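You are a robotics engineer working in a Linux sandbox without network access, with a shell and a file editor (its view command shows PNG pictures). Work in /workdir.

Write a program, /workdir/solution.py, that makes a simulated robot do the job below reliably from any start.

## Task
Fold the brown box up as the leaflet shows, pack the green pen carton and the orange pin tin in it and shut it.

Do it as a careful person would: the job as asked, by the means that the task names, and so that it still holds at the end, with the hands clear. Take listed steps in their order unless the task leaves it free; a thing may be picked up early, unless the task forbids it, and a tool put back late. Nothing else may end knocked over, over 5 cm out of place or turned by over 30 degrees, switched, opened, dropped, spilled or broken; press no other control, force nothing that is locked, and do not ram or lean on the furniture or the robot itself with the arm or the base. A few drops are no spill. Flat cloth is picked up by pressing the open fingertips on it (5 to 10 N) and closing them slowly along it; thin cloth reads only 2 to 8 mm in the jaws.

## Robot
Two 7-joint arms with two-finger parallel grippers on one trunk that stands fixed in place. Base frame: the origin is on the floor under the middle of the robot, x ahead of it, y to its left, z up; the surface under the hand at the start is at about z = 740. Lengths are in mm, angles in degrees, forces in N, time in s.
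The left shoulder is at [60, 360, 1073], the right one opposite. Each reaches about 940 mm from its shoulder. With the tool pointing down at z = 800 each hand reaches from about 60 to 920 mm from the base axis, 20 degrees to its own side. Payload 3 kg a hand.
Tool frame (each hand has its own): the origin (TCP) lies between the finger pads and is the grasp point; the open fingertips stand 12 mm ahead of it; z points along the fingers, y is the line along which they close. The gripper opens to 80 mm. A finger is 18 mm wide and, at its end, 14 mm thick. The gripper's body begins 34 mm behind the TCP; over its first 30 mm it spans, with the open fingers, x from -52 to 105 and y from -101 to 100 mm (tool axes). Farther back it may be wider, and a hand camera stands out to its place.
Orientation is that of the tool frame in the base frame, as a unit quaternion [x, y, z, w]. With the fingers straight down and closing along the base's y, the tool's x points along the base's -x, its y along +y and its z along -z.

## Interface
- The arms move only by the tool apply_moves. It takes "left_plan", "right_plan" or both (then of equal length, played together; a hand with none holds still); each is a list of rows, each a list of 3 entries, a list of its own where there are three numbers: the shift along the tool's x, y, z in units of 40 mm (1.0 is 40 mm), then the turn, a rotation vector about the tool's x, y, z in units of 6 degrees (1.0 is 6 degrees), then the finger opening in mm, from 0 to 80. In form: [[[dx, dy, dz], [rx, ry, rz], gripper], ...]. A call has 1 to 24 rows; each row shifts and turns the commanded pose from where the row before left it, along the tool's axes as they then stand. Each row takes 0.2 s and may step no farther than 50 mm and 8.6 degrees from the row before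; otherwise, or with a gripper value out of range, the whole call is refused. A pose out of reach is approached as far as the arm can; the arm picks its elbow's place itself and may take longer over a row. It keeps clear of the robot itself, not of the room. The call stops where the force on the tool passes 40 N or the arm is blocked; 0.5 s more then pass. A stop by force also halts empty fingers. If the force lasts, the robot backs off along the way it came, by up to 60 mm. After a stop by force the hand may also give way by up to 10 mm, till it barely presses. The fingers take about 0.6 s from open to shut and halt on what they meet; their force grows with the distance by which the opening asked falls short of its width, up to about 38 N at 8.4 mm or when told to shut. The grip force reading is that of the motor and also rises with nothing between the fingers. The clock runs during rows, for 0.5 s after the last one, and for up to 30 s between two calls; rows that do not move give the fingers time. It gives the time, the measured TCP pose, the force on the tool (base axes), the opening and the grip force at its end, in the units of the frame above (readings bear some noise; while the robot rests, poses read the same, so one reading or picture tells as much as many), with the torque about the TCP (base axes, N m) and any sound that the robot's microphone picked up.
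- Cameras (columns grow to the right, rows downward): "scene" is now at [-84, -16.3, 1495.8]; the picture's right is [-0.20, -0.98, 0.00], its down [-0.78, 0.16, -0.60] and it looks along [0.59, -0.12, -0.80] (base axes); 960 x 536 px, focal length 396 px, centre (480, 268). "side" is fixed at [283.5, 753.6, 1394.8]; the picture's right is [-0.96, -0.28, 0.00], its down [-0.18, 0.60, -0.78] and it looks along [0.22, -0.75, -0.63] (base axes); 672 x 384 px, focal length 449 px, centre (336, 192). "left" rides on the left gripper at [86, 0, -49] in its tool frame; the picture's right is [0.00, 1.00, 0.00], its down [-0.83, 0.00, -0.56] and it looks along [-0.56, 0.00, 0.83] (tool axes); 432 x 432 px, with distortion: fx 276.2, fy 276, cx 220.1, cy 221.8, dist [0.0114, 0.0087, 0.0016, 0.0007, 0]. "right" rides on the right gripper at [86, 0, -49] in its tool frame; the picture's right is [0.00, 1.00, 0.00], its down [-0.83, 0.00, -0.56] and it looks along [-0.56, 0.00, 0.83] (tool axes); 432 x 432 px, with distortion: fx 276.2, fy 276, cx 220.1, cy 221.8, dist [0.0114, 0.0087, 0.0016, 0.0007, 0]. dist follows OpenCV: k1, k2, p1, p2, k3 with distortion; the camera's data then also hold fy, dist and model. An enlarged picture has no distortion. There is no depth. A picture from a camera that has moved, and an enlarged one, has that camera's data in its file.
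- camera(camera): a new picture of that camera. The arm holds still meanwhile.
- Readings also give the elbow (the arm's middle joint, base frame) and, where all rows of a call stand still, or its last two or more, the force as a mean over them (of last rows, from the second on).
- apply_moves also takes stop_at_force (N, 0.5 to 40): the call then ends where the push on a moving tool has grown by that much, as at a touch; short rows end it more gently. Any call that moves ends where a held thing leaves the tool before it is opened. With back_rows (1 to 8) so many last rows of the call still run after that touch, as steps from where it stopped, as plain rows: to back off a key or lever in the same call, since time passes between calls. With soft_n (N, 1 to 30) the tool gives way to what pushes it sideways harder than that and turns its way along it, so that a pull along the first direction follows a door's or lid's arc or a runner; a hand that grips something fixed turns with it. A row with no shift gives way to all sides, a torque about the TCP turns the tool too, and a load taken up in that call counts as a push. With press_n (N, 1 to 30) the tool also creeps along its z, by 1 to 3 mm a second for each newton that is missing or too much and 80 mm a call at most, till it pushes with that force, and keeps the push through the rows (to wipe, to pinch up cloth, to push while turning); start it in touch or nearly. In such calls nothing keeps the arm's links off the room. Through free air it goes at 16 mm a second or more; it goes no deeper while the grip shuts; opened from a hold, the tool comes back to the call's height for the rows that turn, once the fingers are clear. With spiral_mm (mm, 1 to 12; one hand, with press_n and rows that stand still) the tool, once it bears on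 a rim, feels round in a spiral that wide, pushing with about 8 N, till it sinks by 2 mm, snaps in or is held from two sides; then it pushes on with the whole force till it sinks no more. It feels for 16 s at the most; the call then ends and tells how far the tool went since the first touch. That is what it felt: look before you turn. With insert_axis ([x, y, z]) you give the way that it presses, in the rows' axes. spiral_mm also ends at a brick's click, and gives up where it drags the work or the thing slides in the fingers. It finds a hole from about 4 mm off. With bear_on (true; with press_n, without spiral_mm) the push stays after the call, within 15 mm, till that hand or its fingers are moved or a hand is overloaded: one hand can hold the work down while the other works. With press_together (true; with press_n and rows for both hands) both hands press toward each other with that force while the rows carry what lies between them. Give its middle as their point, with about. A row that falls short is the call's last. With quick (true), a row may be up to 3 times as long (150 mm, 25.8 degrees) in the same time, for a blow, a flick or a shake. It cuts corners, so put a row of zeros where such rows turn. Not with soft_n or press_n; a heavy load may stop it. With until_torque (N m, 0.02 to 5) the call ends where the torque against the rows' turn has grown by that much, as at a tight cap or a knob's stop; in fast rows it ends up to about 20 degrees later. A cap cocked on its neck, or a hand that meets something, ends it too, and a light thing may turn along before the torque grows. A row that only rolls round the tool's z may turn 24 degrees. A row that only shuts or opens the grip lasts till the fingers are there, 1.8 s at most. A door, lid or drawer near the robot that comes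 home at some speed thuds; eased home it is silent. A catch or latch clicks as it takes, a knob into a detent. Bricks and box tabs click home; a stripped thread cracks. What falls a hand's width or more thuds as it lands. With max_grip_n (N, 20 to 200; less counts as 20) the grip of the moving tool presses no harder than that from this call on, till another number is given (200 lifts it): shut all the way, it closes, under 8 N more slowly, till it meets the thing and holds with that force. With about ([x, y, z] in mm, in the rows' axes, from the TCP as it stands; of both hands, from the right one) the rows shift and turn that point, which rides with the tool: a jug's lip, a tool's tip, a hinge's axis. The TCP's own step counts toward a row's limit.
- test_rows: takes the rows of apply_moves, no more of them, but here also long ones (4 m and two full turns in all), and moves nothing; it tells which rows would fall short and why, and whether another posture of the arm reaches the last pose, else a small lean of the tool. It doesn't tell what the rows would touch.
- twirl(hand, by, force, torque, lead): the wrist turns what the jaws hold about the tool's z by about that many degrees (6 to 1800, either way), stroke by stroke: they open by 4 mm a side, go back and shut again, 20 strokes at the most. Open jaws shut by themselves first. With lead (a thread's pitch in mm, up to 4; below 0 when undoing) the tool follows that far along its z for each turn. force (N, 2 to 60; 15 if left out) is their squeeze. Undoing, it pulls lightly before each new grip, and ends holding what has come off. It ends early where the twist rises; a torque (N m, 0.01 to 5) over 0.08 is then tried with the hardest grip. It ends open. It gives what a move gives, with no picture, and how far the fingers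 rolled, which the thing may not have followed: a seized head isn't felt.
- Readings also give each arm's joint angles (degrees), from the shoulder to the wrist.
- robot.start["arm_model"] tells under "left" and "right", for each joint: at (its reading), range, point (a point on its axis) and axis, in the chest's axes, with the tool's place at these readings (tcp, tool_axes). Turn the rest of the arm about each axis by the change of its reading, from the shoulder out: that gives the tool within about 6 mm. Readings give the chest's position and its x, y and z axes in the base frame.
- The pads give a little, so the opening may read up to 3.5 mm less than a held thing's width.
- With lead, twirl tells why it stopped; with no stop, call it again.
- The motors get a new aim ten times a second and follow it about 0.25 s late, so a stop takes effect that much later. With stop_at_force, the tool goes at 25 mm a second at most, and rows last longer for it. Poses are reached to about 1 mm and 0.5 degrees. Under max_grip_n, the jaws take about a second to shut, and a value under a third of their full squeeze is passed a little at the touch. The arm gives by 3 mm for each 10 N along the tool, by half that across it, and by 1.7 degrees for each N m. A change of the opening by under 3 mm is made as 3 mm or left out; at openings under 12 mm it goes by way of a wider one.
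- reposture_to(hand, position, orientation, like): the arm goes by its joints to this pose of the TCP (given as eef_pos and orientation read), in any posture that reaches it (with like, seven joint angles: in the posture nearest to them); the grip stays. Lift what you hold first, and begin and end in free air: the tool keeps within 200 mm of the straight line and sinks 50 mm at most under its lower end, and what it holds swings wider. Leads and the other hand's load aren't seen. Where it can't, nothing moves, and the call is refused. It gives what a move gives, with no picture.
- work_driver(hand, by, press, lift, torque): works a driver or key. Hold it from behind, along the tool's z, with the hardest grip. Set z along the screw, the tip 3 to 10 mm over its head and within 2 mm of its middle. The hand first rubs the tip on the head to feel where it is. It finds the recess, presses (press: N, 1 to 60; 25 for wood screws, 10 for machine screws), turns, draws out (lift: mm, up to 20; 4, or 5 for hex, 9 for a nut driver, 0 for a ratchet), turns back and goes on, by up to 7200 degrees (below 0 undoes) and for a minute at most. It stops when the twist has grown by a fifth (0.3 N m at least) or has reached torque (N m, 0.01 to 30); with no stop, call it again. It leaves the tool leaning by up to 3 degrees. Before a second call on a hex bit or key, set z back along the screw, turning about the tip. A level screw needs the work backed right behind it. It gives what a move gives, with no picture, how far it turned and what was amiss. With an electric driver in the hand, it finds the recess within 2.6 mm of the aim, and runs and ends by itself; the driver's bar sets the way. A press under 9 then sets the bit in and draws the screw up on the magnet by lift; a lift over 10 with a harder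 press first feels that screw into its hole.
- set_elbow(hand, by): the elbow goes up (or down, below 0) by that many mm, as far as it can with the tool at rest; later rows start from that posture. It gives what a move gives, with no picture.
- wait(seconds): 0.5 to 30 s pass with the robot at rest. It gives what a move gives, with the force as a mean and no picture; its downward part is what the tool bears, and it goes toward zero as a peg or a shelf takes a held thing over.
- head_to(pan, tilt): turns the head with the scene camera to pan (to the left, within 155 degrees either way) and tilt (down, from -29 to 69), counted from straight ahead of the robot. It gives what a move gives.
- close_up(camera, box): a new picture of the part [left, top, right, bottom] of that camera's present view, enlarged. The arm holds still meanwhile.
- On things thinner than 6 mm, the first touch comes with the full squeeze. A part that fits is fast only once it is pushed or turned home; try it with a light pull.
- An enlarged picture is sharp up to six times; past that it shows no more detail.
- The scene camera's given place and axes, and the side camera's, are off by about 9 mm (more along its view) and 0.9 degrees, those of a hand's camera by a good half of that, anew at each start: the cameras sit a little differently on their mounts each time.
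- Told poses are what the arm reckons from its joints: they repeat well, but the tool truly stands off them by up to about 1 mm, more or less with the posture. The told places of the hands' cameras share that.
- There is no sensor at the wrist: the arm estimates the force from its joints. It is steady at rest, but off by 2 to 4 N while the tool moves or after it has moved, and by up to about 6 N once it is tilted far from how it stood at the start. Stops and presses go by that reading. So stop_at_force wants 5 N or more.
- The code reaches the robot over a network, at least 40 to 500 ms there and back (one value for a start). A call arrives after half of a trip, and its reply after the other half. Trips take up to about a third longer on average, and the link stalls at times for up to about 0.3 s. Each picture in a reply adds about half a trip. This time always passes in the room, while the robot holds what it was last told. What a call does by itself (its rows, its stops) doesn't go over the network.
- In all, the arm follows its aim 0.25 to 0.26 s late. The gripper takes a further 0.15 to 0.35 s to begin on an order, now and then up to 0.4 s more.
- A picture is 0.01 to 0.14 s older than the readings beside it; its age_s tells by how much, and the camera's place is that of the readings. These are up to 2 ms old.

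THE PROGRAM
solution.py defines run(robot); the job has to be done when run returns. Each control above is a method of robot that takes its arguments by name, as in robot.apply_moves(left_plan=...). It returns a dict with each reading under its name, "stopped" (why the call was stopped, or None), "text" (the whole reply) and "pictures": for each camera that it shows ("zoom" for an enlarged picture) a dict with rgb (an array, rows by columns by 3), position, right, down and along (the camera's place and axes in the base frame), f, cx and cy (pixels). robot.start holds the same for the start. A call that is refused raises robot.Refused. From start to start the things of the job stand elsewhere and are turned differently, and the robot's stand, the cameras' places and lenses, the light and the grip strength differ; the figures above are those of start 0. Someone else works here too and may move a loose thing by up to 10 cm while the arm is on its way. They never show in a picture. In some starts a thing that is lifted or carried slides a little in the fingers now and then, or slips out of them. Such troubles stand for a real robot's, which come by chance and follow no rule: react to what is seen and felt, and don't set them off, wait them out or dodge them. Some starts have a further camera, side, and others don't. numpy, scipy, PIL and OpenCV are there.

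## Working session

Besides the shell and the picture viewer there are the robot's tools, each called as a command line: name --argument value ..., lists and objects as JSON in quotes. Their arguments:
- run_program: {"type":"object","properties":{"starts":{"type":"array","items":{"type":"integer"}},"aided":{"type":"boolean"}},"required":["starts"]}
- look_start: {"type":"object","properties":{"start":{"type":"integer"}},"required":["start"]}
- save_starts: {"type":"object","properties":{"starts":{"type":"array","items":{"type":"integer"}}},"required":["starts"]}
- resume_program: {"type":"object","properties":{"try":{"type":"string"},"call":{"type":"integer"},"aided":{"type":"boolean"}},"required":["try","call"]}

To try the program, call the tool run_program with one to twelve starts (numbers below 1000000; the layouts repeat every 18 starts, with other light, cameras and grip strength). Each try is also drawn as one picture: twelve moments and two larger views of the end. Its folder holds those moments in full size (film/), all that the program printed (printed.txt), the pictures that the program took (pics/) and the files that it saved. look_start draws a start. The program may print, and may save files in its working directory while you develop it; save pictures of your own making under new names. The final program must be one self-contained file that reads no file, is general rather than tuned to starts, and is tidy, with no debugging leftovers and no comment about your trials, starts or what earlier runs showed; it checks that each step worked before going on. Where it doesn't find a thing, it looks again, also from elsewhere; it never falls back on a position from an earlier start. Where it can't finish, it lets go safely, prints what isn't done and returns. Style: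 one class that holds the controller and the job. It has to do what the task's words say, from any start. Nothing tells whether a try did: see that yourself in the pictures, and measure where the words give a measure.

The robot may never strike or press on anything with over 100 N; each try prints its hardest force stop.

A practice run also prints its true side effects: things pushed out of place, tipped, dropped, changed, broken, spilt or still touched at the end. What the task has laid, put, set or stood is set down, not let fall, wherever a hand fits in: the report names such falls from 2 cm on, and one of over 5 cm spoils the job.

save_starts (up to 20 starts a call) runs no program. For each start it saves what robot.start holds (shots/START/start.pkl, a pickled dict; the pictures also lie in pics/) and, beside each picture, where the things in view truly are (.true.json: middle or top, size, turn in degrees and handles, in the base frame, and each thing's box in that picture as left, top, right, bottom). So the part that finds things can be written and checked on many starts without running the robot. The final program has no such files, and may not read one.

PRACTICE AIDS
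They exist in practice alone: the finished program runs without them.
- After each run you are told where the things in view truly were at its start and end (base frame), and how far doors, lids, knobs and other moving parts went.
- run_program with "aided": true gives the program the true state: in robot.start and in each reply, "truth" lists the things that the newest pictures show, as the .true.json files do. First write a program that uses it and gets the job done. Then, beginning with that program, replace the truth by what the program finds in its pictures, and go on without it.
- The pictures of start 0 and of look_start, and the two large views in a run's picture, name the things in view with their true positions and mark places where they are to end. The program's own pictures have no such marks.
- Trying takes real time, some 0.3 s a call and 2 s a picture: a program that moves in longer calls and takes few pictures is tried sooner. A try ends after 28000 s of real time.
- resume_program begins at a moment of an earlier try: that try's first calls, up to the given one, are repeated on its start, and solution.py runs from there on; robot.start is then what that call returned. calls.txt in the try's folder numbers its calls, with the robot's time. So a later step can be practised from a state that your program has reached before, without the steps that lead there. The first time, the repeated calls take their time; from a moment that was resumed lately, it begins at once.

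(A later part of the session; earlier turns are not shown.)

```bash
cd /workdir; cat src/c_see.py src/d_room.py
```

```text
    # ------------------------------------------------------------ seeing

    def picture(self, camera):
        """A new picture. A hand's own fingers get no vote in it, as they mirror the table's colour."""
        view = develop(camera, self.call("camera", camera=camera)["pictures"][camera])
        for side in (-1, 1) if camera in HANDS else ():
            finger = (FINGER + self.now[f"{camera}_opening"] / 2 * EY) * (1, side, 1)
            covered = paint(np.zeros(view.card.shape, np.uint8), self.project(view, carried(self.tcp(camera), finger)))
            view.vote[covered > 0] = 0
        return view

    def camera_pose(self, view):
        mount = self.mount[view.camera]
        return view.pose @ pose(mount[:3], rot(mount[3:], 1))

    def project(self, view, points):
        camera = self.camera_pose(view)
        rays = (points - camera[:3, 3]) @ camera[:3, :3] @ view.lens.T
        return rays[..., :2] / np.maximum(rays[..., 2:], 20)

    def from_above(self, view, image):
        """An image as it falls on the map of the table."""
        pixels = self.project(view, np.dstack([MAP_POINTS, empty_map() + TABLE])).astype(np.float32)
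        return cv2.remap(image.astype(np.float32), pixels[..., 0], pixels[..., 1], cv2.INTER_LINEAR)

    def silhouette(self, view):
        """The pixels that the box should cover, as it is now thought to lie and to be folded."""
        canvas = np.zeros(view.card.shape, np.uint8)
        for name, transform in panel_frames(self.place, self.angle).items():
            paint(canvas, self.project(view, carried(transform, PANELS[name].solid)))
        return canvas

    def rims(self, view, names):
        """Points on these panels' rims: their panel, their place on it, their pixel and its outward normal."""
        frames, found = panel_frames(self.place, self.angle), []
        for name in names:
            points, along, outward = PANELS[name].rim.transpose(1, 0, 2)
            middle, ahead, beyond, above = (self.project(view, carried(frames[name], points + shift))
                                            for shift in (0, along, outward, EZ))
            normals = (ahead - middle)[:, ::-1] * (1, -1)
            normals *= (np.sign(((beyond - middle) * normals).sum(1)) / (np.hypot(*normals.T) + 1e-9))[:, None]
            points = points + np.sign(((above - middle) * normals).sum(1))[:, None] * CARD / 2 * EZ
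            pixels = self.project(view, carried(frames[name], points))
            shown = np.all((pixels > 5) & (pixels < np.array(view.card.shape[::-1]) - 6), 1)
            found.append([part[shown] for part in (np.full(len(points), list(PANELS).index(name)),
                                                   points, pixels, normals)])
        return [np.concatenate(parts) for parts in zip(*found)]

    def contour(self, view):
        """Those rim points that lie on the box's silhouette."""
        rims, covered = self.rims(view, PANELS), self.silhouette(view)
        outer = sum(sample(covered, rims[2] + out * rims[3]) for out in (2.5, 5)) < 0.5
        return [part[outer] for part in rims]

    def likeness(self, view, names=()):
        """How well the model covers the brown in a picture, and these panels' rims lie on edges."""
        score = float((self.silhouette(view) * view.vote).sum())
        if names:
            _, _, pixels, normals = self.rims(view, names)
            contrast = abs(sample(view.light, pixels + 3 * normals) - sample(view.light, pixels - 3 * normals))
            score += 60 * np.minimum(contrast, 0.4)[sample(view.vote, pixels) != 0].sum()
        return score

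    def scan(self, view, names):
        """Tries every angle of each of these panels and keeps the best."""
        def score(angles):
            self.angle.update(angles)
            return self.likeness(view, list(angles))

        for name in names:
            self.angle.update(max(bendings(name), key=score))

    def placed(self, owners, points):
        """Points, each given on its own panel, in the base frame."""
        frames = panel_frames(self.place, self.angle)
        frames = np.array([frames[name] for name in PANELS])[owners]
        return np.einsum("nij,nj->ni", frames[:, :3, :3], points) + frames[:, :3, 3]

    def align(self, view, names=(), width=4):
        """Takes the nearby place that has the most of the outline on edges, leaving out what hangs on these panels."""
        owners, points, _, normals = self.contour(view)
        steady = np.array([not hangs_on(name, names) for name in PANELS])[owners]
        points = carried(np.linalg.inv(frame(self.place)), self.placed(owners, points)[steady])
        places = self.place + NEARBY
        pixels = self.project(view, np.insert(spread(places, points), 2, points[:, 2] + TABLE, axis=2))
        inside, outside = (sample(view.vote, pixels + out * normals[steady]) for out in (-width, width))
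        self.place = places[np.argmax((inside - outside).sum(1) - 0.15 * shifted(places, self.place))]

    def fit(self, views, cameras=()):
        """Fits the box's place, its bent creases and these cameras' mounts to the card's edges."""
        bent = [name for name, angle in self.angle.items() if angle or self.angle.get(PANELS[name].parent, 0) > 45]
        values = np.concatenate([self.place, [self.angle[name] for name in bent], *map(self.mount.get, cameras)])
        expected = np.append(values[:3 + len(bent)], np.zeros(6 * len(cameras)))
        trust = 1 / np.array([200, 200, 60] + [4] * len(bent) + [6, 6, 15, 0.6, 0.6, 0.6] * len(cameras)) ** 2

        def adopt(values):
            self.place = values[:3]
            self.angle.update(zip(bent, values[3:]))
            self.mount.update(zip(cameras, values[3 + len(bent):].reshape(-1, 6)))

        def errors(values):
            adopt(values)
            return np.concatenate([((self.project(view, self.placed(owners, points)) - pixels) * normals).sum(1)
                                   for view, owners, points, pixels, normals in edges])

        for reach in (30, 20, 12, 8, 5, 4) if cameras else (14, 9, 6, 4, 4):
            edges = []
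            for view in views:
                owners, points, pixels, normals = self.contour(view)
                offsets, found = card_edges(view, pixels, normals, reach)
                edges.append((view, owners[found], points[found], (pixels + offsets[:, None] * normals)[found],
                              normals[found]))
            error, change = errors(values), np.zeros(len(values))
            slopes = np.array([(errors(values + 0.02 * unit) - error) / 0.02 for unit in np.eye(len(values))])
            for _ in range(8):
                weighted = slopes / (4 + 4 * (5 * (error + change @ slopes) / reach) ** 2) ** (1 if cameras else 1.5)
                change = -np.linalg.solve(weighted @ slopes.T + np.diag(trust),
                                          weighted @ error + trust * (values - expected))
            values = values + change
            adopt(values)

    def agrees(self, view, tolerance=0.2):
        """Whether card lies just inside the model's silhouette and none just outside, where that can be seen."""
        _, _, pixels, normals = self.contour(view)
        inside, outside = (sample(view.vote, pixels + out * normals) for out in (-3, 3))
        right, wrong = ((inside > 0.5) & (outside < 0)).sum(), ((inside < -0.7) | (outside > 0.7)).sum()
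        return right > 25 and wrong < tolerance * right

    def match(self, view, names=()):
        """Brings the model into line with a picture, after these panels were worked on."""
        expected = self.place
        self.align(view, names)
        for _ in range(2):
            self.scan(view, names)
            self.fit([view])
        return self.agrees(view, 0.4 if shifted(self.place, expected) < 8 else 0.2)

    def search(self, view):
        """Looks for the box, as it is now folded, all over the table."""
        votes, best = self.from_above(view, view.vote), (0, None)
        middle = np.array([450.0, 100.0])
        left, top = cells(middle).astype(int)
        for yaw in range(-180, 180, 5):
            self.place = np.array([*middle, yaw])
            shape = self.from_above(view, self.silhouette(view))
            kernel = np.pad(2 * shape - cv2.dilate(shape, np.ones((13, 13))), 125)[top:top + 251, left:left + 251]
            scores = cv2.filter2D(votes, -1, kernel, borderType=cv2.BORDER_CONSTANT)
            if scores.max() > best[0]:
                best = scores.max(), np.array([*MAP_POINTS.reshape(-1, 2)[scores.argmax()], yaw])
        if best[1] is not None:
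            self.place = best[1]
            self.match(view)
        return best[1] is not None

    def overview(self, pan=5):
        """A picture of the whole table, with the arms out of the way."""
        self.park(*HANDS)
        self.call("head_to", pan=pan, tilt=53)
        return self.picture("scene")

    def view_from(self, hand, position, turn, opening=80, place=None):
        self.hop(hand, np.array(position, float), turn, opening, over=position[2], place=place)
        return self.picture(hand)

    def look(self, hand, *names):
        """Measures the box with a hand's camera; if it isn't as expected, looks for it from afar first."""
        stand = (0, -115, 200) if hand == "right" else (0, 290 if self.angle["left back ear"] > 45 else 200, 200)
        stand, turn = ((-130, 40, 260), ALONG) if "lid" in names else (stand, ACROSS[hand])
        holder = self.working - {hand}
        for pan in (5, -15, 25, None):
            place, angles = self.place, dict(self.angle)
            view = self.view_from(hand, stand, turn, 0)
            if self.match(view, names):
                if holder - self.working:
                    raise InterruptedError("the other hand had to let go")
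                return view
            self.place, self.angle = place, angles
            if pan is not None:
                view = self.overview(pan)
                if not self.match(view, names) and not self.search(view):
                    self.place, self.angle = place, angles
        raise RuntimeError("the box can't be made out")

    def calibrate(self, hand, overview):
        """Learns from the flat blank's outline how a hand's camera and the head's sit on their mounts."""
        side = OUTWARD[hand]
        views = [self.view_from(hand, (x, 68 + side * y, height), rot(EZ, -side * yaw) @ ALONG)
                 for x, y, height, yaw in ((0, 185, 260, 90), (30, 95, 160, 90), (-50, 60, 200, 0))]
        self.park(hand)
        self.align(views[0], width=10)
        self.fit([overview, *views], ["scene", hand])
        return all(map(self.agrees, [overview, *views]))

    def find_blank(self):
        """Finds the flat blank, and calibrates the cameras on it."""
        for pan in (5, -15, 25):
            self.mount = {camera: np.zeros(6) for camera in self.mount}
            view = self.overview(pan)
            if self.search(view) and all(self.calibrate(hand, view) for hand in HANDS):
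                return True
        return False

    def spot(self, view, name):
        """The place of one of the goods in a picture, or None, and its outline's misfit there; under 1 is good."""
        camera, solid = self.camera_pose(view), GOODS[name].solid
        mask = cv2.morphologyEx(view.masks[name].astype(np.uint8), cv2.MORPH_CLOSE, np.ones((5, 5)))
        fan = np.array([(rot(EZ, angle) @ EX)[:2] for angle in range(0, 360, 10)]).T

        def errors(place, pixels):
            excess = (self.project(view, carried(frame(place, 1), solid)) @ fan).max(0) - (pixels @ fan).max(0)
            return excess - np.clip(excess.mean(), -1, 2.5)

        best = (np.inf, None)
        for blob in sorted(cv2.findContours(mask, cv2.RETR_EXTERNAL, cv2.CHAIN_APPROX_NONE)[0], key=len)[-8:]:
            pixels = blob[:, 0].astype(float)
            rays = np.c_[pixels, np.ones(len(pixels))] @ np.linalg.inv(view.lens).T @ camera[:3, :3].T
            depths = (TABLE + 12 - camera[2, 3]) / np.minimum(rays[:, 2], -0.05)
            middle, size, yaw = cv2.minAreaRect((camera[:3, 3] + depths[:, None] * rays)[:, :2].astype(np.float32))
            if min(size) < 15 or max(size) > 190 or sample(self.support, cells([middle]))[0] < -30:
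                continue
            scale = depths.mean() / view.lens[0, 0]
            result = least_squares(errors, [*middle, yaw + 90 * (size[0] < size[1])], args=(pixels,),
                                   loss="soft_l1", max_nfev=30)
            misfit = np.sqrt(np.mean(result.fun ** 2)) * scale / (1.5 + scale)
            if misfit < best[0]:
                best = misfit, result.x
        return best[::-1]

    def survey(self):
        """Maps the table top and what stands on it, and finds the goods."""
        view = self.overview()
        table = (self.from_above(view, view.table) > 0.5).astype(np.uint8)
        own, card = (self.from_above(view, image) > 0.3 for image in (self.silhouette(view), view.card))
        _, labels, stats, _ = cv2.connectedComponentsWithStats(cv2.morphologyEx(table, cv2.MORPH_OPEN, np.ones((5, 5))))
        large = [label for label in range(1, len(stats)) if stats[label, cv2.CC_STAT_AREA] > 1500]
        if not large:
            return False
        top = paint(empty_map(), np.argwhere(np.isin(labels, large))[:, ::-1])
        self.support = -distance_to(top)
        for name in GOODS:
            place, _ = self.spot(view, name)
            if place is not None:
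                self.goods[name] = place
                shape = paint(np.zeros(view.card.shape, np.uint8),
                              self.project(view, carried(frame(place), GOODS[name].solid)))
                own |= self.from_above(view, shape) > 0.5
        others = (self.support > 9) & (table == 0) & (distance_to(own) > np.where(card, 40, 12))
        self.clear = distance_to(cv2.morphologyEx(others.astype(np.uint8), cv2.MORPH_OPEN, np.ones((3, 3))))
        return True

    # ------------------------------------------------------------ making room

    def clearance(self, places, points):
        """How far points of a thing stay from what stands on the table; the leaflet leans back by half its height."""
        return sample(self.clear, cells(spread(places, points) - 0.5 * points[:, 2:] * (1, 0))).min(-1)

    def margin(self, name, places):
        """The least of clearance, support and reach that a step has with the box at these places."""
        room = STATIONS[name]
        margins = [self.clearance(places, room.points), least(self.support, places, room.support)]
        wrists = [(hand, spread(places, [wrist])[..., 0, :]) for hand, wrist in room.wrists]
        margins += [reach_margin(hand, wrist) for hand, wrist in wrists]
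        margins += [arm_margin(hand, wrist, point) for (hand, wrist), (other, point) in product(wrists, wrists)
                    if other != hand]
        margins += [shifted(places, place) - 50 for step, place in self.dead_ends if step == name]
        return np.min(margins, 0)

    def standing_sides(self):
        return [side for side in SIDES if self.angle[f"{side} side"] > 78]

    def route(self, names):
        """A place for the box for these steps and all later ones, with as few shifts as leave enough room."""
        names = [*names, *ORDER[ORDER.index(names[-1]) + 1:]]
        margins = [self.margin(name, PLACES) for name in names]
        place, route = self.place, {}
        for i, name in enumerate(names):
            for end in range(len(names), i, -1):
                shared = np.min(margins[i:end], 0)
                if shared[abs(PLACES[:, 2]) < 15].max() > 22:
                    break
            movable = i > 0 or self.standing_sides()
            if movable and self.margin(name, place) < min(15, shared.max() - 6):
                effort = 0.03 * shifted(PLACES, place) + 0.4 * abs(PLACES[:, 2])
                place = PLACES[np.argmax(np.minimum(shared, 30) - effort)]
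            route[name] = place
        return route

    def swept(self, route):
        """The distance map of the area that the card and the fingertips cover along a route."""
        area, previous = empty_map(), self.place
        for name, place in route.items():
            room = STATIONS[name]
            paint(area, cells(spread(place, room.points[room.points[:, 2] < 25])))
            paint(area, cells(spread([previous, place], room.outline).reshape(-1, 2)))
            previous = place
        return distance_to(area)

    def make_room(self, *names):
        """Puts goods that are in the way aside, and shifts the box to where the first of these steps can be done."""
        self.station = None
        for _ in range(3):
            route = self.route(names)
            for item in GOODS:
                if item in self.goods and least(self.swept(route), self.goods[item], GOODS[item].outline) < 5:
                    self.insist(f"putting the {item} aside", lambda: self.put_aside(item, route))
            if np.array_equal(route[names[0]], self.place):
                break
            self.drag(route[names[0]])
        if self.margin(names[0], self.place) < -25:
            raise RuntimeError("there is no room to work")
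        self.station = names[0]

    def pinch(self, hand, position, turn, thickness):
        """Takes a standing wall lightly between the fingers."""
        self.hop(hand, position, turn, 40)
        self.grip(hand, thickness - 3)
        if not thickness - 2 < self.now[f"{hand}_opening"] < thickness + 5:
            raise InterruptedError("the wall isn't in the fingers")

    def drag(self, goal):
        """Slides the box by its front wall or, while that still lies flat, by a side wall."""
        grips = [("right", *FRONT_GRIP)] if self.clicks >= 2 else [
            (hand, np.array([SIDES[side] * HALF_X, 0, 30]), ACROSS[hand], CARD)
            for side, hand in product(self.standing_sides(), HANDS)]
        hand, position, turn, thickness = max(
            grips, key=lambda grip: reach_margin(grip[0], spread([self.place, goal], [grip[1]])).min())
        self.park(OTHER[hand])
        self.look(hand)
        self.pinch(hand, position, turn, thickness)
        self.move(hand, self.at(position + EZ, turn), self.at(position + EZ, turn, goal), self.at(position, turn, goal),
                  step=10, turn=2, hold=2)
        self.place = goal
        self.grip(hand, 40)
        self.look(hand)

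    # ------------------------------------------------------------ the goods

    def hand_for(self, place):
        """The right hand works at a place unless that is too near its shoulder; the other one is parked."""
        hand = "right" if np.linalg.norm(place[:2] - SHOULDER["right"]) > REACH[0] else "left"
        self.park(OTHER[hand])
        return hand

    def locate(self, name):
        """Measures one of the goods from right above it; if it isn't there, looks round for it."""
        elsewhere = [(0, -60, 260), (0, -260, 260), (180, -260, 260), (-120, -260, 260)]
        for tries, stand in enumerate([None] * 4 + elsewhere + [None] * 3):
            if name in self.goods:
                last = self.goods.pop(name)
                view = self.view_from(self.hand_for(last), (0, 0, 120), ALONG, place=(*last[:2], 0))
                place, misfit = self.spot(view, name)
                if place is not None:
                    self.goods[name] = place
                    if misfit < 1 + tries / 4 and np.linalg.norm((place - last)[:2]) < 30:
                        return place
            else:
                view = self.overview() if stand is None else self.view_from(
                    self.hand_for(spread(self.place, [stand])[0]), stand, ALONG)
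                place, _ = self.spot(view, name)
                if place is not None:
                    self.goods[name] = place
        raise RuntimeError(f"the {name} can't be found")

    def grasp_margin(self, hand, name, places, box):
        """How clear a hand on one of the goods stays of other things, of the other one and of the box's walls."""
        hull = hand_hull(GRASP_HEIGHT * EZ, ALONG, GOODS[name].width + 16)
        walls = paint(empty_map(), cells(spread(box, band(HALF_X + 3, -HALF_Y - 3, HALF_Y))))
        margins = [self.clearance(places, hull * (1, 1, 0.3)), reach_margin(hand, places[:, :2], 790)]
        if self.standing_sides() or box is not self.place:
            margins.append(least(distance_to(walls), places, hull[:8]))
        for other in self.goods.keys() - {name}:
            taken = distance_to(paint(empty_map(), cells(spread(self.goods[other], GOODS[other].outline))))
            margins.append(least(taken, places, np.vstack([GOODS[name].outline, hull[:4, :2]])) - 5)
        return np.min(margins, 0)

    def pick(self, hand, name):
        """Takes one of the goods, just located, and tells the hand's place."""
        x, y, yaw = self.goods[name]
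        yaws = [yaw] if name == CARTON else -OUTWARD[hand] * np.arange(-30, 121, 15)
        places = np.array([(x, y, handy(hand, yaw)) for yaw in yaws])
        place = places[np.argmax(np.minimum(self.grasp_margin(hand, name, places, self.place), 20)
                                 - 0.02 * abs(places[:, 2] + 45 * OUTWARD[hand]))]
        inside = self.in_box(name, 0) and self.angle["front wall"] > 45
        self.hop(hand, 32 * EZ, ALONG, GOODS[name].width + (10 if inside else 16), place=place)
        if self.move(hand, self.at((13 if inside else GRASP_HEIGHT + 1) * EZ, ALONG, place), step=4, feel=12):
            raise InterruptedError("the fingers met something")
        self.grip(hand, GOODS[name].width - 8)
        if not self.holds(hand, name):
            raise InterruptedError(f"the {name} isn't in the fingers")
        return place

    def holds(self, hand, name):
        return abs(self.now[f"{hand}_opening"] - GOODS[name].width + 1.5) < 4

    def lower(self, hand, name, place, height):
        """Brings what a hand holds to a place, and tells whether it gets down to this height there."""
        over = 80 if self.standing_sides() else 36
        place = (*place[:2], handy(hand, place[2]))
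        with suppress(InterruptedError):
            self.hop(hand, over * EZ, ALONG, over=over, place=place)
            if self.holds(hand, name):
                self.move(hand, self.at(height * EZ, ALONG, place), step=4, feel=10)
                return self.tip(hand, measured=True)[0][2] < height + 12
        return False

    def carry(self, name, goal, height):
        """Sets one of the goods down at a goal or, if something is in the way, back where it lay."""
        hand = self.hand_for(self.goods[name])
        origin = self.pick(hand, name)
        self.carrying = True
        if not self.lower(hand, name, goal, height) and self.holds(hand, name):
            self.lower(hand, name, origin, GRASP_HEIGHT)
        self.carrying = False
        self.goods[name] = np.append(self.tcp(hand)[:2, 3], goal[2])
        self.grip(hand, GOODS[name].width + 10)
        self.rise(hand)
        self.park("left")

    def put_aside(self, name, route):
        """Sets one of the goods down clear of the box's route, unless it is clear or no place is better."""
        area, outline, origin = self.swept(route), GOODS[name].outline, self.locate(name)
        gap = least(area, origin, outline)
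        places = np.array(list(product(range(240, 840, 12), range(-420, int(route["lid"][1]) + 70, 12),
                                       range(-30, 121, 15))), float)
        safety = np.min([least(self.support, places, outline) - 10,
                         self.grasp_margin("right", name, places, route["lid"]),
                         reach_margin(self.hand_for(origin), places[:, :2], 790)], 0)
        room = np.min([least(area, places, outline) - 10, safety, 6 * safety], 0)
        place = places[np.argmax(np.minimum(room, 20) - 0.02 * np.linalg.norm(places[:, :2] - origin[:2], axis=1))]
        if gap >= 5 or least(area, place, outline) < gap + 10:
            return True
        self.carry(name, place, GRASP_HEIGHT + 0.5)
        return np.linalg.norm(place[:2] - self.locate(name)[:2]) < 20

    def in_box(self, name, margin):
        """Whether one of the goods lies within the walls, by this margin."""
        outline = np.c_[spread(self.goods[name], GOODS[name].outline), np.zeros(len(GOODS[name].outline))]
        x, y, _ = carried(np.linalg.inv(frame(self.place)), outline).T
        return abs(x).max() < 92 - margin and -76 + margin < y.min() and y.max() < 80 - margin

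    def pack(self, name):
        """Lays one of the goods in the box: the carton toward the front, the tin behind it."""
        y, yaw = (-17, 0) if name == CARTON else (36, 90)
        self.look("right")
        self.locate(name)
        if not self.in_box(name, 5):
            self.carry(name, [*spread(self.place, [(0, y)])[0], self.place[2] + yaw], 13)
            self.look("right")
            self.locate(name)
        if self.in_box(name, 5):
            del self.goods[name]
        return name not in self.goods
```

```bash
cd /workdir; cat src/e_fold.py; cat b.sh sm.sh lg.sh; cat dev/log.py
```

```text
    # ------------------------------------------------------------ folding

    def insist(self, what, step, tries=5):
        """Repeats a step until it reports that it worked."""
        for _ in range(tries):
            try:
                if step():
                    return
            except InterruptedError:
                self.withdraw()
        raise RuntimeError(f"{what} failed")

    def stand_back(self, hand):
        """Takes a hand that is over the box to its own end of it, out of the other's way."""
        if hand in self.working:
            self.hop(hand, np.array([0, 290 if hand == "left" else -160, 200]), ACROSS[hand])

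    def take_hold(self, hand, position, turn, opening=80, *names):
        """Puts one hand down on the card, then measures the box with the other."""
        place, other = self.place, OTHER[hand]
        self.stand_back(other)
        self.hold(hand, np.array(position, float), turn, opening)
        self.look(other, *names)
        if shifted(self.place, place) > 10:
            raise InterruptedError("the box has moved")

    def push_edge(self, hand, edge, out, turn, want):
        """Pushes the closed fingers against a flat card's edge till they lag by about so much.

        Returns where they are told to be, and the lag.
        """
        aim, lag = edge + out * THICK, 0.0
        self.hop(hand, aim + out * 5 + 8 * EZ, turn, 0, over=80)
        level = self.touch(hand, 0.3) - 0.1
        if level < -1.5:  # beyond the table's edge: the card gives the height
            self.move(hand, *(self.at(aim + out * shift + 9 * EZ, turn) for shift in (5, -10)), step=8)
            level = max(self.touch(hand, CARD) - 2.1, -1.0)
            self.move(hand, *(self.at(aim + out * shift + 7 * EZ, turn) for shift in (-10, 5)), step=8)
        aim[2] = level
        self.move(hand, self.at(aim + out * 5, turn), step=2)
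        for _ in range(3):
            aim = aim - out * min(8, 1.5 * (want - lag))
            self.move(hand, self.at(aim, turn), step=2)
            lag = (self.tip(hand, measured=True)[0] - aim) @ out
            if lag > 0.8 * want:
                break
        return aim, lag

    def lift(self, hand, name, turn, shift):
        """Raises a flat panel by friction on its edge, far enough for a fingertip to get under it."""
        part = PANELS[name]
        turn = rot(part.axis, -2) @ turn
        aim, lag = self.push_edge(hand, part.hinge + shift * EY + part.out * part.length, part.out, turn, 5.3)
        radius = part.out * (part.length - lag)
        pivot = aim - THICK * part.out - radius
        path = [(pivot + rot(part.axis, angle) @ radius + rot(part.axis, angle / 4) @ part.out * THICK,
                 rot(part.axis, angle / 4) @ turn) for angle in (1.5, 3, 5, *range(8, 49, 4))]
        self.move(hand, *(self.at(*point) for point in path), hold=5)
        position, leaning = path[-1]
        self.move(hand, self.at(position + rot(part.axis, 48) @ part.out * (lag + 5), leaning),
                  self.at([*(aim + part.out * 13)[:2], position[2] + 5], turn), step=8)

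    def fold(self, hand, name, top, shift, opening):
        """Bends a raised panel over to an angle and holds it there till the crease has set."""
        part, turn = PANELS[name], ACROSS[hand]
        hinge = part.hinge + shift * EY + CARD / 2 * EZ
        lead = part.out * (THICK if part.out[0] else WIDE / 2)
        under = np.clip(part.length * ray(self.angle[name] + 3)[2] - 3, 4, 10)

        def arc(angles, grip):
            for angle in angles:
                along, normal = rot(part.axis, angle) @ part.out, rot(part.axis, angle) @ EZ
                edge = hinge + along * (part.length - grip * (angle < 60)) - CARD / 2 * normal
                x, y, z = edge + lead - (under * EZ if angle < 60 else 12 * (EZ if angle < 90 else along))
                yield self.at(np.array([x, y, max(z, 3)]), turn)

        self.hop(hand, hinge + CARD / 2 * EZ + part.out * (part.length + 6) + lead, turn, opening)
        self.move(hand, *arc([*range(6, top, 7), top], 3), step=8)
        self.wait(5)
        self.move(hand, *arc(range(top, int(top * 0.43), -12), 0), step=14)

    def stand_up(self, hand, name, enough, top, turn, shifts=(0, 0), opening=0):
        """Lifts and folds a panel until it stays up by enough; the shifts say where along y the fingers go."""
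        for _ in range(2):
            if self.angle[name] < 25:
                self.lift(hand, name, turn, shifts[0])
                self.look(hand, name)
            if 8 < self.angle[name] <= enough:
                self.fold(hand, name, top, shifts[1], opening)
                self.look(hand, name)
        return self.angle[name] > enough

    def fold_side(self):
        """Folds one more side up: the first where the blank lies, by the hand that has the most room there."""
        flat = [side for side in SIDES if side not in self.standing_sides()]
        if not flat:
            return True
        side, hand = max(product(flat, HANDS if len(flat) > 1 else ["right"]),
                         key=lambda choice: min(self.margin(choice, self.place), 30) + 12 * (choice[1] == "right"))
        self.make_room((side, hand), *((other, "right") for other in flat if other != side), "front")
        name, m = f"{side} side", OUTWARD[hand]
        self.take_hold(OTHER[hand], (-(78 if len(flat) > 1 else 60) * SIDES[side], -95 * m, CARD), ALONG, 80, name)
        return self.stand_up(hand, name, 78, 158, ACROSS[hand], (0, 55 * m))

    def fold_ear(self, hand, side, end):
        """Hooks an ear inward with one finger, then pinches it to its side wall till the crease has set."""
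        name, k, m, turn = f"{side} {end} ear", SIDES[side], ENDS[end], ACROSS[hand]

        def at(x, y, opening=70, height=27, turn=turn):
            """The outer finger's pad, x inward from the ear's hinge and y toward the box's middle."""
            return self.at(np.array([k * (HALF_X - x - opening / 2), m * (78.3 - y), height]), turn)

        if self.angle[name] < 45:
            leaning = rot(EY, 3 * k) @ turn
            tip = 59 * ray(self.angle[name])[2]
            self.hop(hand, np.array([k * (HALF_X + min(7, 25 - tip)), m * 120.3, 17]), leaning, 70)
            hook = ((0, -42), (18, -42), (34, -34), (42, -20), (42, -10))
            self.move(hand, *(at(x, y, 70, 17, leaning) for x, y in hook), step=10)
            self.move(hand, at(20, -40), at(0, -74), step=14)
        else:
            self.hop(hand, np.array([k * (HALF_X - 35), m * 152.3, 27]), turn, 70)
        self.move(hand, *(at(x, y, 56) for x, y in ((-42, -74), (-42, -42), (-26, -5), (-22, 12))), opening=56, step=14)
        self.move(hand, at(-12, 20, 36), opening=36, step=4)
        pinch = 19 if end == "front" else 14
        self.move(hand, at(-2, 24, pinch), opening=pinch, step=4)
        self.wait(4)
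        self.move(hand, at(-3, 24, 40), opening=40, step=7)
        self.move(hand, at(-4, 24), opening=70, step=8)
        self.move(hand, at(-12, 24), at(-12, 24, height=85), step=25)
        self.look(hand, name)

    def fold_ears(self, end):
        """Folds in both ears at the front or the back, while the other hand holds the box."""
        names = [f"{side} {end} ear" for side in SIDES]
        if end == "front":
            self.make_room("front")
            self.take_hold("left", (0, 148, CARD), ALONG, 80, *names)
        else:
            self.make_room("back ears")
            self.take_hold("right", WALL_TOP, ACROSS["right"], 80, *names)
        for side, name in zip(SIDES, names):
            if self.angle[name] < 72:
                self.fold_ear("right" if end == "front" else "left", side, end)
        return all(self.angle[name] >= 72 for name in names)

    def front_stand(self, y, z, tilt, opening, leading=False):
        """The right hand in the plane of the front wall's roll: its outer finger's pad, or its inner finger's back."""
        turn = rot(EX, tilt)
        shift = -(opening / 2 + THICK) if leading else opening / 2
        return self.at(np.array([0, y, z]) + shift * turn @ EY, turn @ ALONG)

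    def on_inner_wall(self, wall, curl, radius, opening=0, tilt=24):
        """The right hand's leading fingertip on the inner wall, with the front wall raised and curled so far."""
        slope = wall + curl
        _, y, z = (np.array([0, -HALF_Y, CARD / 2]) + WALL * ray(180 - wall) + 6.8 * ray(180 - wall - curl / 3)
                   + radius * ray(180 - slope) + CARD / 2 * ray(270 - slope))
        return self.front_stand(y, z + THICK * max(0, ray(slope + tilt - 180)[2]), tilt, opening, leading=True)

    def slope(self):
        """How far the inner wall has turned from lying flat."""
        return self.angle["front wall"] + self.angle["wall top"] + self.angle["inner wall"]

    def lift_front_wall(self):
        """Raises the front wall's three panels by friction on the far edge, which sets the first crease."""
        length = -PANELS["inner wall"].solid[:, 1].min() - HALF_Y
        aim, lag = self.push_edge("right", -(HALF_Y + length) * EY, -EY, rot(EX, -2) @ ALONG, 3.4)
        radius = length - lag
        self.place = np.append(spread(self.place, [(0, aim[1] + THICK + radius + HALF_Y)])[0], self.place[2])

        def at(radius, angle, tilt):
            _, y, z = radius * ray(180 - angle)
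            return self.front_stand(y - HALF_Y, aim[2] + z, tilt, 0, leading=True)

        self.move("right", *(at(radius, angle, 0.35 * angle - 2) for angle in (1, 2, 3, 5, *range(8, 45, 4))))
        self.wait(2)
        self.move("right", at(radius, 36, 11), at(radius + 10, 28, 11), self.front_stand(-215, 25, 5, 0, True), step=12)

    def curl_front_wall(self):
        """Bends the inner wall up with a low, flat push, which sets its own crease, then raises the front wall."""
        self.hop("right", np.array([0, -222, 12]), ALONG, 0, over=25)
        for step, points in ((4, [(-203, 6, 4), (-191, 7, 4), (-190, 13, 4), (-188, 21, 5), (-185, 29, 6)]),
                             (1.2, [(-178, 32, 7), (-168, 32, 8)]),
                             (4, [(-154, 33, 12), (-141, 30, 20), (-133, 23, 24)])):
            self.move("right", *(self.front_stand(y, z, tilt, 0, leading=True) for y, z, tilt in points), step=step)
        self.wait(3)
        self.move("right", *(self.on_inner_wall(wall, curl, 18)
                             for wall, curl in ((8, 103), (20, 90), (35, 80), (50, 76), (65, 74), (80, 72))), step=5)
        self.wait(2)
        self.move("right", *(self.on_inner_wall(wall, 60, 20) for wall in (60, 40, 25)), step=10)

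    def roll_front_wall(self):
        """The outer finger holds the curled wall upright; the other sweeps its inner wall down behind the ears."""
        self.hop("right", np.array([0, -200, 40]), rot(EX, 24) @ ALONG, 50)
        self.move("right", *(self.on_inner_wall(wall, 56, radius, 50, tilt)
                             for wall, radius, tilt in ((25, 20, 24), (45, 22, 33), (65, 24, 42))), step=6, turn=2.5)
        for y, z, tilt, opening in ((-112, 35, 46, 50), (-98, 42, 48, 50), (-86, 44, 45, 50), (-85.5, 42, 30, 46),
                                    (-85.5, 35, 14, 42), (-85, 28, 5, 39), (-84, 26, 0, 35)):
            goal = self.front_stand(y, z, tilt, opening)
            self.move("right", goal, opening=opening, step=3, turn=2.5, hold=1)
            if apart(goal, self.tcp("right"))[0] > 6.5:
                raise InterruptedError("the inner wall has caught on the ears")

    def seat_front_wall(self):
        """Pinches the doubled wall, then bears on it with the palm while the inner finger guides its tabs home."""
        def go(y, z, opening, tilt=0):
            turn = rot(EX, tilt) @ ALONG
            self.move("right", self.at([0, y, z + PALM] + PALM * turn[:, 2], turn),
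                      opening=opening, step=1.5, turn=1.5, hold=2)

        for point in ((-70.5, 25, 29), (-74, 25, 22), (-76, 22, 14)):
            go(*point)
        for _ in range(4):
            go(-78.5, 20, 0)
            if self.now["right_opening"] < 2 * CARD + 1:
                raise InterruptedError("the wall isn't in the fingers")
            for _ in range(3):
                if self.now["right_opening"] > 3 * CARD + 1:  # the tabs stick on the floor; a roll lifts them
                    go(-83, 22, 0, 12)
                    go(-78.5, 22, 0)
            middle, height = self.tip("right", measured=True)[0][1], 10
            go(middle, 20, 13)
            go(middle, height, 13)
            for tilt in (-4.5, -4.5, -4.5, -6, -3):
                go(middle, height, 13, tilt)
                height = np.clip(height - min(4.5, (30 - self.now["right_contact_force"][2]) / 2.5), -3, 10)
            if self.clicks >= 2:
                return self.wait(3)
            go(middle, 20, 13)

    def fold_front_wall(self):
        """Rolls the front wall over the ears, till both of its tabs have clicked into the floor."""
        name = "front wall"
        self.make_room("front")
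        self.take_hold("left", (0, 148, CARD), ALONG, 80, name)
        if self.slope() < 40:
            self.lift_front_wall()
            self.curl_front_wall()
            self.look("right", name)
        if self.slope() < 40:
            return False
        try:
            if self.angle[name] < 80:
                self.roll_front_wall()
            else:
                self.hop("right", np.array([0, -70, 26]), ALONG, 40)
            self.seat_front_wall()
        finally:
            self.grip("right", 80)  # the inner wall may spring up, and would wedge itself between the fingers
        self.look("right", name)
        if self.clicks < 2 or self.angle[name] < 80:
            return False
        self.angle.update(dict.fromkeys(LOCKED_BY_TABS, 90.0))
        return True

    def hold_lid(self, name):
        self.make_room(name)
        self.take_hold("right", *LID_HOLD, name)

    def fold_flap(self):
        """The flap stays short of square, as its spring against the front wall is what keeps the lid shut."""
        self.hold_lid("lid flap")
        return self.stand_up("left", "lid flap", 50, 112, ALONG, opening=50)

    def fold_wing(self, side):
        name = f"{side} lid wing"
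        self.hold_lid(name)
        return self.stand_up("left", name, 86, 165, ACROSS["left"], (0, 8))

    def lid_slope(self):
        """How far the lid has turned from lying open; at 180 it is shut."""
        return self.angle["back wall"] + self.angle["lid"]

    def behind_lid(self, angle, opening):
        """The left hand, leaning back, with the back of its leading finger on the lid near its far edge."""
        if angle <= 60:
            point = 209 * ray(angle) + 15 * LEANING[:, 2]
        else:
            wall = min(angle, 100) - min((angle - 60) / 2, 10)
            point = WALL * ray(wall) + (LID - 14.2) * ray(angle) + CARD / 2 * ray(angle - 90)
        return self.at(point + [0, HALF_Y, CARD / 2] + LEANING[:, 1] * (opening / 2 + THICK), LEANING)

    def come_from_behind(self, goal, opening, distance=60):
        position, turn = self.in_box_frame(goal)
        self.hop("left", position + distance * EY, turn, opening, over=200)
        self.move("left", goal, step=12)

    def fold_back_wall(self):
        """Lifts the lid by its flap, then pushes it upright from behind, while the other hand holds the tray."""
        def on_flap(angle, off=0):
            tilt = angle * 45 / 70 - 10
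            return self.at((WALL + LID + min(angle / 4, 3)) * ray(angle) + (14 + off) * ray(90 + tilt)
                           + [0, HALF_Y, CARD / 2], rot(EX, tilt) @ ALONG)

        self.make_room("lid")
        self.park("left")
        self.look("right", "back wall")
        self.pinch("right", *FRONT_GRIP)
        self.look("left", "back wall")
        if self.angle["back wall"] < 15:
            self.hop("left", np.array([0, 289.7, 90]), ALONG, 56)
            self.move("left", on_flap(0, 50), on_flap(0), step=12)
            self.grip("left", 0)
            self.move("left", *(on_flap(angle) for angle in range(0, 71, 5)), step=18)
            self.wait(3)
            self.move("left", *(on_flap(angle) for angle in range(70, 34, -5)), step=18)
            self.grip("left", 56)
            self.move("left", on_flap(35, 60))
        self.come_from_behind(self.behind_lid(20, 0), 0)
        self.move("left", *(self.behind_lid(angle, 0) for angle in range(25, 111, 5)), step=20)
        self.wait(3)
        self.move("left", *(self.behind_lid(angle, 0) for angle in range(105, 19, -5)), step=20)
        position, turn = self.tip("left")
        self.move("left", self.at(position + 50 * EY, turn))
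        self.look("left", "back wall")
        self.park("left")
        self.grip("right", 40)
        return self.angle["back wall"] > 15

    def astride_lid(self, angle, radius=72):
        """The open left hand with one fingertip rolling on the lid, till the other backs the wall from behind."""
        corner = THICK * (angle < 150)
        radius = min(radius, 67 / abs(ray(angle)[1])) + corner
        point = [0, HALF_Y, WALL + CARD / 2] + radius * ray(angle) + CARD / 2 * ray(angle - 90)
        return self.at(point + (40 + corner) * LEANING[:, 1], LEANING)

    def on_flap(self, lid, flap, lean, radius=29, off=0):
        """The right hand's fingertips against the flap's outer face."""
        turn = rot(EX, lean) @ ACROSS["right"]
        return self.at([0, HALF_Y - off, WALL + CARD / 2] + LID * ray(lid) + radius * ray(lid + flap)
                       + CARD / 2 * ray(lid + flap - 90) + WIDE / 2 * turn[:, 0], turn)

    def bring_lid_over(self):
        """The left hand pushes the lid up and over, while the right holds the tray."""
        turn = rot(EX, 45) @ ACROSS["right"]
        self.hold("right", WALL_TOP - WIDE / 2 * turn[:, 0], turn, 60, depth=5, over=100)
        if self.lid_slope() < 60:
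            self.come_from_behind(self.behind_lid(20, 80), 80)
            self.move("left", *(self.behind_lid(angle, 80) for angle in range(25, 101, 5)), step=18)
            self.move("left", *(self.astride_lid(angle) for angle in range(115, 144, 4)), step=8)
        else:  # with the lid's crease set, only a push near the hinge lets the wings slide over the ears
            self.come_from_behind(self.astride_lid(143, 0), 80, 230)
            self.move("left", self.astride_lid(143), step=8)
        position, turn = self.tip("right")
        self.move("right", self.at(position + 7 * EZ, turn), self.at(position + [0, -50, 10], turn), step=10)

    def tuck_flap(self):
        """The left hand lowers the lid and presses it home, while the right steers the flap in."""
        self.move("left", *(self.astride_lid(angle) for angle in (147, 150, 153, 156, 159)), step=4)
        if apart(self.aim["left"], self.tcp("left"))[0] > 8:
            raise InterruptedError("the lid has caught")
        self.move("right", self.on_flap(159, 45, 40, off=45), self.on_flap(159, 45, 40, off=15), step=15)
        self.move("right", *(self.on_flap(159, flap, max(25, 53.5 - 0.3 * flap)) for flap in range(45, 109, 9)), step=4)
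        self.play({"left": [self.astride_lid(angle) for angle in range(160, 168)],
                   "right": [self.on_flap(160 + i, 108, 25, 29 - i / 2) for i in range(8)]}, step=3)
        position, turn = self.tip("right")
        self.move("right", self.at(position + [0, -12, 2], turn), self.at(position + [0, -60, 20], turn), step=8)
        for angles in (range(168, 173, 2), range(174, 183, 2)):
            self.move("left", *(self.astride_lid(angle) for angle in angles), step=3)
            if apart(self.aim["left"], self.tcp("left"))[0] > 8:
                raise InterruptedError("the flap has caught on the front wall")
        self.wait(3)
        position, turn = self.tip("left")
        self.move("left", *(self.at(position + [0, y, z], turn) for y, z in ((2, 2), (5, 13), (19, 30))), step=5)

    def is_shut(self):
        """Measures the lid, with the hands clear of it."""
        self.park("left")
        view = self.look("right", "back wall", "lid")
        hidden = (view.masks[CARTON] & self.silhouette(view)).sum() < 300
        return hidden and self.angle["back wall"] > 80 and self.lid_slope() > 174

    def shut(self):
        """Shuts the lid, with its flap behind the front wall."""
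        self.make_room("lid")
        if self.is_shut():
            return True
        if self.lid_slope() < 15:
            self.fold_back_wall()
            return False
        self.look("right")
        if self.lid_slope() < 150:
            self.bring_lid_over()
        else:
            self.come_from_behind(self.astride_lid(143), 80, 30)
            self.hop("right", *self.in_box_frame(self.on_flap(159, 45, 40, off=45)), 60)
        self.tuck_flap()
        return self.is_shut()

    # ------------------------------------------------------------ the job

    def steps(self):
        """The job in the leaflet's order; each step tells whether it worked."""
        steps = [("finding the blank", self.find_blank), ("surveying the table", self.survey)]
        steps += [("folding one side up", self.fold_side), ("folding the other side up", self.fold_side)]
        steps += [("folding the front ears in", lambda: self.fold_ears("front")),
                  ("rolling the front wall over them", self.fold_front_wall),
                  ("folding the back ears in", lambda: self.fold_ears("back")),
                  ("folding the lid's flap", self.fold_flap)]
        steps += [(f"folding the lid's {side} wing", lambda side=side: self.fold_wing(side)) for side in SIDES]
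        steps += [("folding the back wall up", self.fold_back_wall)]
        steps += [(f"packing the {name}", lambda name=name: self.pack(name)) for name in GOODS]
        return steps + [("shutting the lid", self.shut)]

    def run(self):
        steps = self.steps()
        try:
            while steps:
                self.insist(*steps[0])
                steps.pop(0)
            self.park(*HANDS)
            print("The box is folded, packed and shut.")
        except Exception as trouble:  # whatever goes wrong, the hands let go and come clear
            self.withdraw()
            left = "; ".join(what for what, _ in steps) or "moving the hands away"
            print(f"Stopped: {trouble}. Not done: {left}.")


def run(robot):
    BoxJob(robot).run()
#!/bin/sh
# b.sh [dev files]: builds solution.py
cat src/a_model.py src/b_move.py src/c_see.py src/d_room.py src/e_fold.py "$@" > solution.py
python -m py_compile solution.py
#!/bin/sh
# sm.sh run-prefix : troubles per try
for r in runs/$1_start*; do echo "--- ${r#runs/}"; grep "====\|STOP.*limit\|STOP.*block\|interrupted\|False\|withdraw\|REFUSED\|thud" $r/log.txt | sed -E 's/^ *([0-9]+) +[0-9.]+/\1/; s/ +/ /g; s/the force on the tool passed its limit/LIMIT/; s/stopped in //; s/ est .*//; s/ \(t.*//' | cut -c1-90 | awk '/====/{printf "[%s@%s] ", $3, $1; next} {printf "\n   %s ", $0}'; echo; done
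#!/bin/sh
# lg.sh run from-pattern lines : compact log
awk -v p="$2" '$0~p{q=1} q' runs/$1/log.txt | grep -v "route\|posture\|\. l cmd.*o 79" | sed -E 's/ (LS|RS|LFE|RFE|LBE|RBE)=(8[3-9]|9[0-4])//g; s/^ *([0-9]+) +[0-9.]+/\1/; s/  +/ /g; s/the force on the tool passed its limit/LIMIT/; s/stopped in //' | cut -c1-${4:-135} | head -$3


import pickle, time, traceback, os
np.set_printoptions(precision=1, suppress=True, linewidth=220)
RESUME = None
LAST = None
exec(open('/workdir/dev/conf.py').read())
def truth_pose(tr):
    b=tr['brown box']; pts=[((0,0),b['centre'][:2])]
    for n,p in {'back wall':(0,81.5),'front wall':(0,-81.5),'left side':(-91.5,0),'right side':(91.5,0),'lid':(0,136.6),'lid flap':(0,289.7)}.items():
        if n in tr and tr[n]['pivot'][2]<743 and abs(tr.get('back wall',{'now':0})['now'] if 'lid' in n else 0)<2: pts.append((p,tr[n]['pivot'][:2]))
    if len(pts)<3: return np.r_[b['centre'][:2],b['yaw']]
    A=np.array([p for p,_ in pts],float);B=np.array([p for _,p in pts],float);a=A-A.mean(0);c=B-B.mean(0)
    t=np.arctan2((a[:,0]*c[:,1]-a[:,1]*c[:,0]).sum(),(a*c).sum());R=rot(EZ,np.degrees(t))[:2,:2]
    return np.r_[B.mean(0)-R@A.mean(0),np.degrees(t)]
def short(n): return ''.join(w[0] for w in (n.split() if isinstance(n,str) else [n[0],'side',n[1]])).upper()
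class Logged(BoxJob):
    def __init__(s,robot):
        super().__init__(robot); s.n=0; s.T={}; s.fresh={}; s.depth=0; s.f=open('log.txt','w',buffering=1); s.views=[]; s.first=0; s.npic=0
        if RESUME:
            path=RESUME[min(RESUME,key=lambda t:abs(t-robot.start['t']))] if isinstance(RESUME,dict) else RESUME
            d=pickle.load(open(path,'rb')); s.__dict__.update(d)
            if isinstance(RESUME,dict):
                s.aim={h:s.tcp(h) for h in HANDS}; s.working={h for h in HANDS if apart(s.aim[h],PARKED[h])[0]>20}
    def log(s,*a): print('%4d %6.1f'%(s.n,s.now.get('t',0)),'  '*s.depth+' '.join(map(str,a)),file=s.f)
    def call(s,control,**k):
        s.n+=1
        try: r=super().call(control,**k)
        except s.robot.Refused as e:
            s.n-=1; s.log('REFUSED',control,str(e)[:200]); raise
        if r.get('truth'):
            s.fresh={t['name'].replace('brown box ',''):t for t in r['truth']}; s.T.update(s.fresh)
        x=[l for l in r['text'].split('\n') if l and not l.startswith(('t:','left_','right_','chest','head ','left joints','right joints','stopped in row','stops so far'))]
        if control!='camera' and x: s.log('!',' | '.join(x)[:260])
        if 'out of reach' in r['text'] or 'leant' in r['text']: s.log('joints',*[np.round(s.now[h+'_joint angles']).astype(int).tolist() for h in HANDS],*[np.round(s.tip(h,True)[0]) for h in HANDS])
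        if r.get('stopped'): s.log('STOP',r['stopped'][:80],[np.round(r[h+'_contact_force']).tolist() for h in HANDS])
        if control=='reposture_to': s.log('posture',k['hand'],np.round(r[k['hand']+'_joint angles']))
        if control=='camera': s.views.append((s.n,k['camera'],r['pictures'][k['camera']],s.fresh,s.place.copy(),dict(s.angle)))
        return r
    def play(s,paths,**k):
        r=super().play(paths,**k)
        if s.fresh and 'brown box' in s.fresh:
            cur={n:t['now'] for n,t in s.fresh.items() if n in s.angle}; last=s.__dict__.setdefault('lastang',{})
            ch={n:a for n,a in cur.items() if abs(a-last.get(n,0))>2.5}; last.update(ch); b=s.fresh['brown box']; bp=np.r_[b['centre'][:2],b['yaw'],b['tilt']]
            moved=np.abs(bp-s.__dict__.get('lastpos',bp*0)).max()>1.5
            if moved: s.lastpos=bp
            if ch or moved: s.log('~',' '.join('%s=%.0f'%(short(n),a) for n,a in sorted(ch.items())),bp if moved else '')
        for h in paths:
            d,a=apart(s.aim[h],s.tcp(h)); F=np.array(s.now[h+'_contact_force'])
            if d>3.5 or a>2.5 or np.linalg.norm(F)>8 or VERBOSE:
                s.log('.',h[0],'cmd',s.tip(h)[0],'off',s.tip(h,True)[0]-s.tip(h)[0],'a%.1f'%a,'F',np.round(rot(EZ,-s.place[2])@F),'o',s.now[h+'_opening'],'g%.0f'%s.now[h+'_gripper_force'],*(['j',np.round(s.now[h+'_joint angles'])] if d>3.5 and np.linalg.norm(F)<6 else []))
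        return r
    def state(s):
        o='est %s '%s.place+' '.join('%s=%.0f'%(short(n),a) for n,a in s.angle.items() if abs(a)>.5)
        if 'brown box' in s.fresh:
            o+=' | err %s '%(s.place-truth_pose(s.fresh))+' '.join('%s=%.0f'%(short(n),t['now']) for n,t in s.fresh.items() if n in s.angle and (abs(t['now']-s.angle[n])>3))
        return o
    def match(s,view,names=()):
        r=super().match(view,names); s.log('match',view.camera,r,s.state()); return r
    def spot(s,view,name):
        p,w=super().spot(view,name); t=s.fresh.get(name)
        s.log('spot',view.camera,name[-3:],p,w,*(['true',t['centre'],t['yaw']] if t else [])); return p,w
    def route(s,first):
        r=super().route(first); last=None; o=[]
        for n,p in r.items():
            if p is not last: o.append(str(np.round(p)))
            o.append('%s%.0f'%(short(n),s.margin(n,p))); last=p
        s.log('route',*o); return r
    def steps(s):
        out=[]
        for i,(w,f) in enumerate(super().steps()):
            def g(i=i,w=w,f=f):
                d={k:v for k,v in s.__dict__.items() if k not in('robot','now','f','views')}; d['first']=i; d['depth']=0
                if not os.path.exists(f'state{i}.pkl'): pickle.dump(d,open(f'state{i}.pkl','wb'))
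                s.log(f'==== {i} {w}'); r=f(); s.log('=>',r,s.state()); return r
            out.append((w,g))
        return out[s.first:LAST]
def wrap(name):
    old=getattr(BoxJob,name)
    def new(s,*a,**k):
        s.log('>',name,*[x for x in a if isinstance(x,(str,int,float)) or (isinstance(x,(np.ndarray,list,tuple)) and np.ndim(x)==1)]); s.depth+=1
        try: r=old(s,*a,**k)
        except InterruptedError as e: s.log('interrupted:',str(e)[:70]); raise
        finally: s.depth-=1
        if r is not None and name in('push_edge','touch','lift_front_wall'): s.log('  =',r)
        return r
    setattr(Logged,name,new)
for _n in 'withdraw hold push_edge lift fold fold_ear drag pick lower put_aside lift_front_wall curl_front_wall roll_front_wall seat_front_wall pinch search'.split(): wrap(_n)
def run(robot):
    j=Logged(robot)
    try: j.run()
    except Exception: print(traceback.format_exc()[-1500:])
    j.log('mount',j.mount)
    if SAVE: pickle.dump(j.views,open('views.pkl','wb'))
    print('calls',j.n,'t',j.now.get('t'))
```

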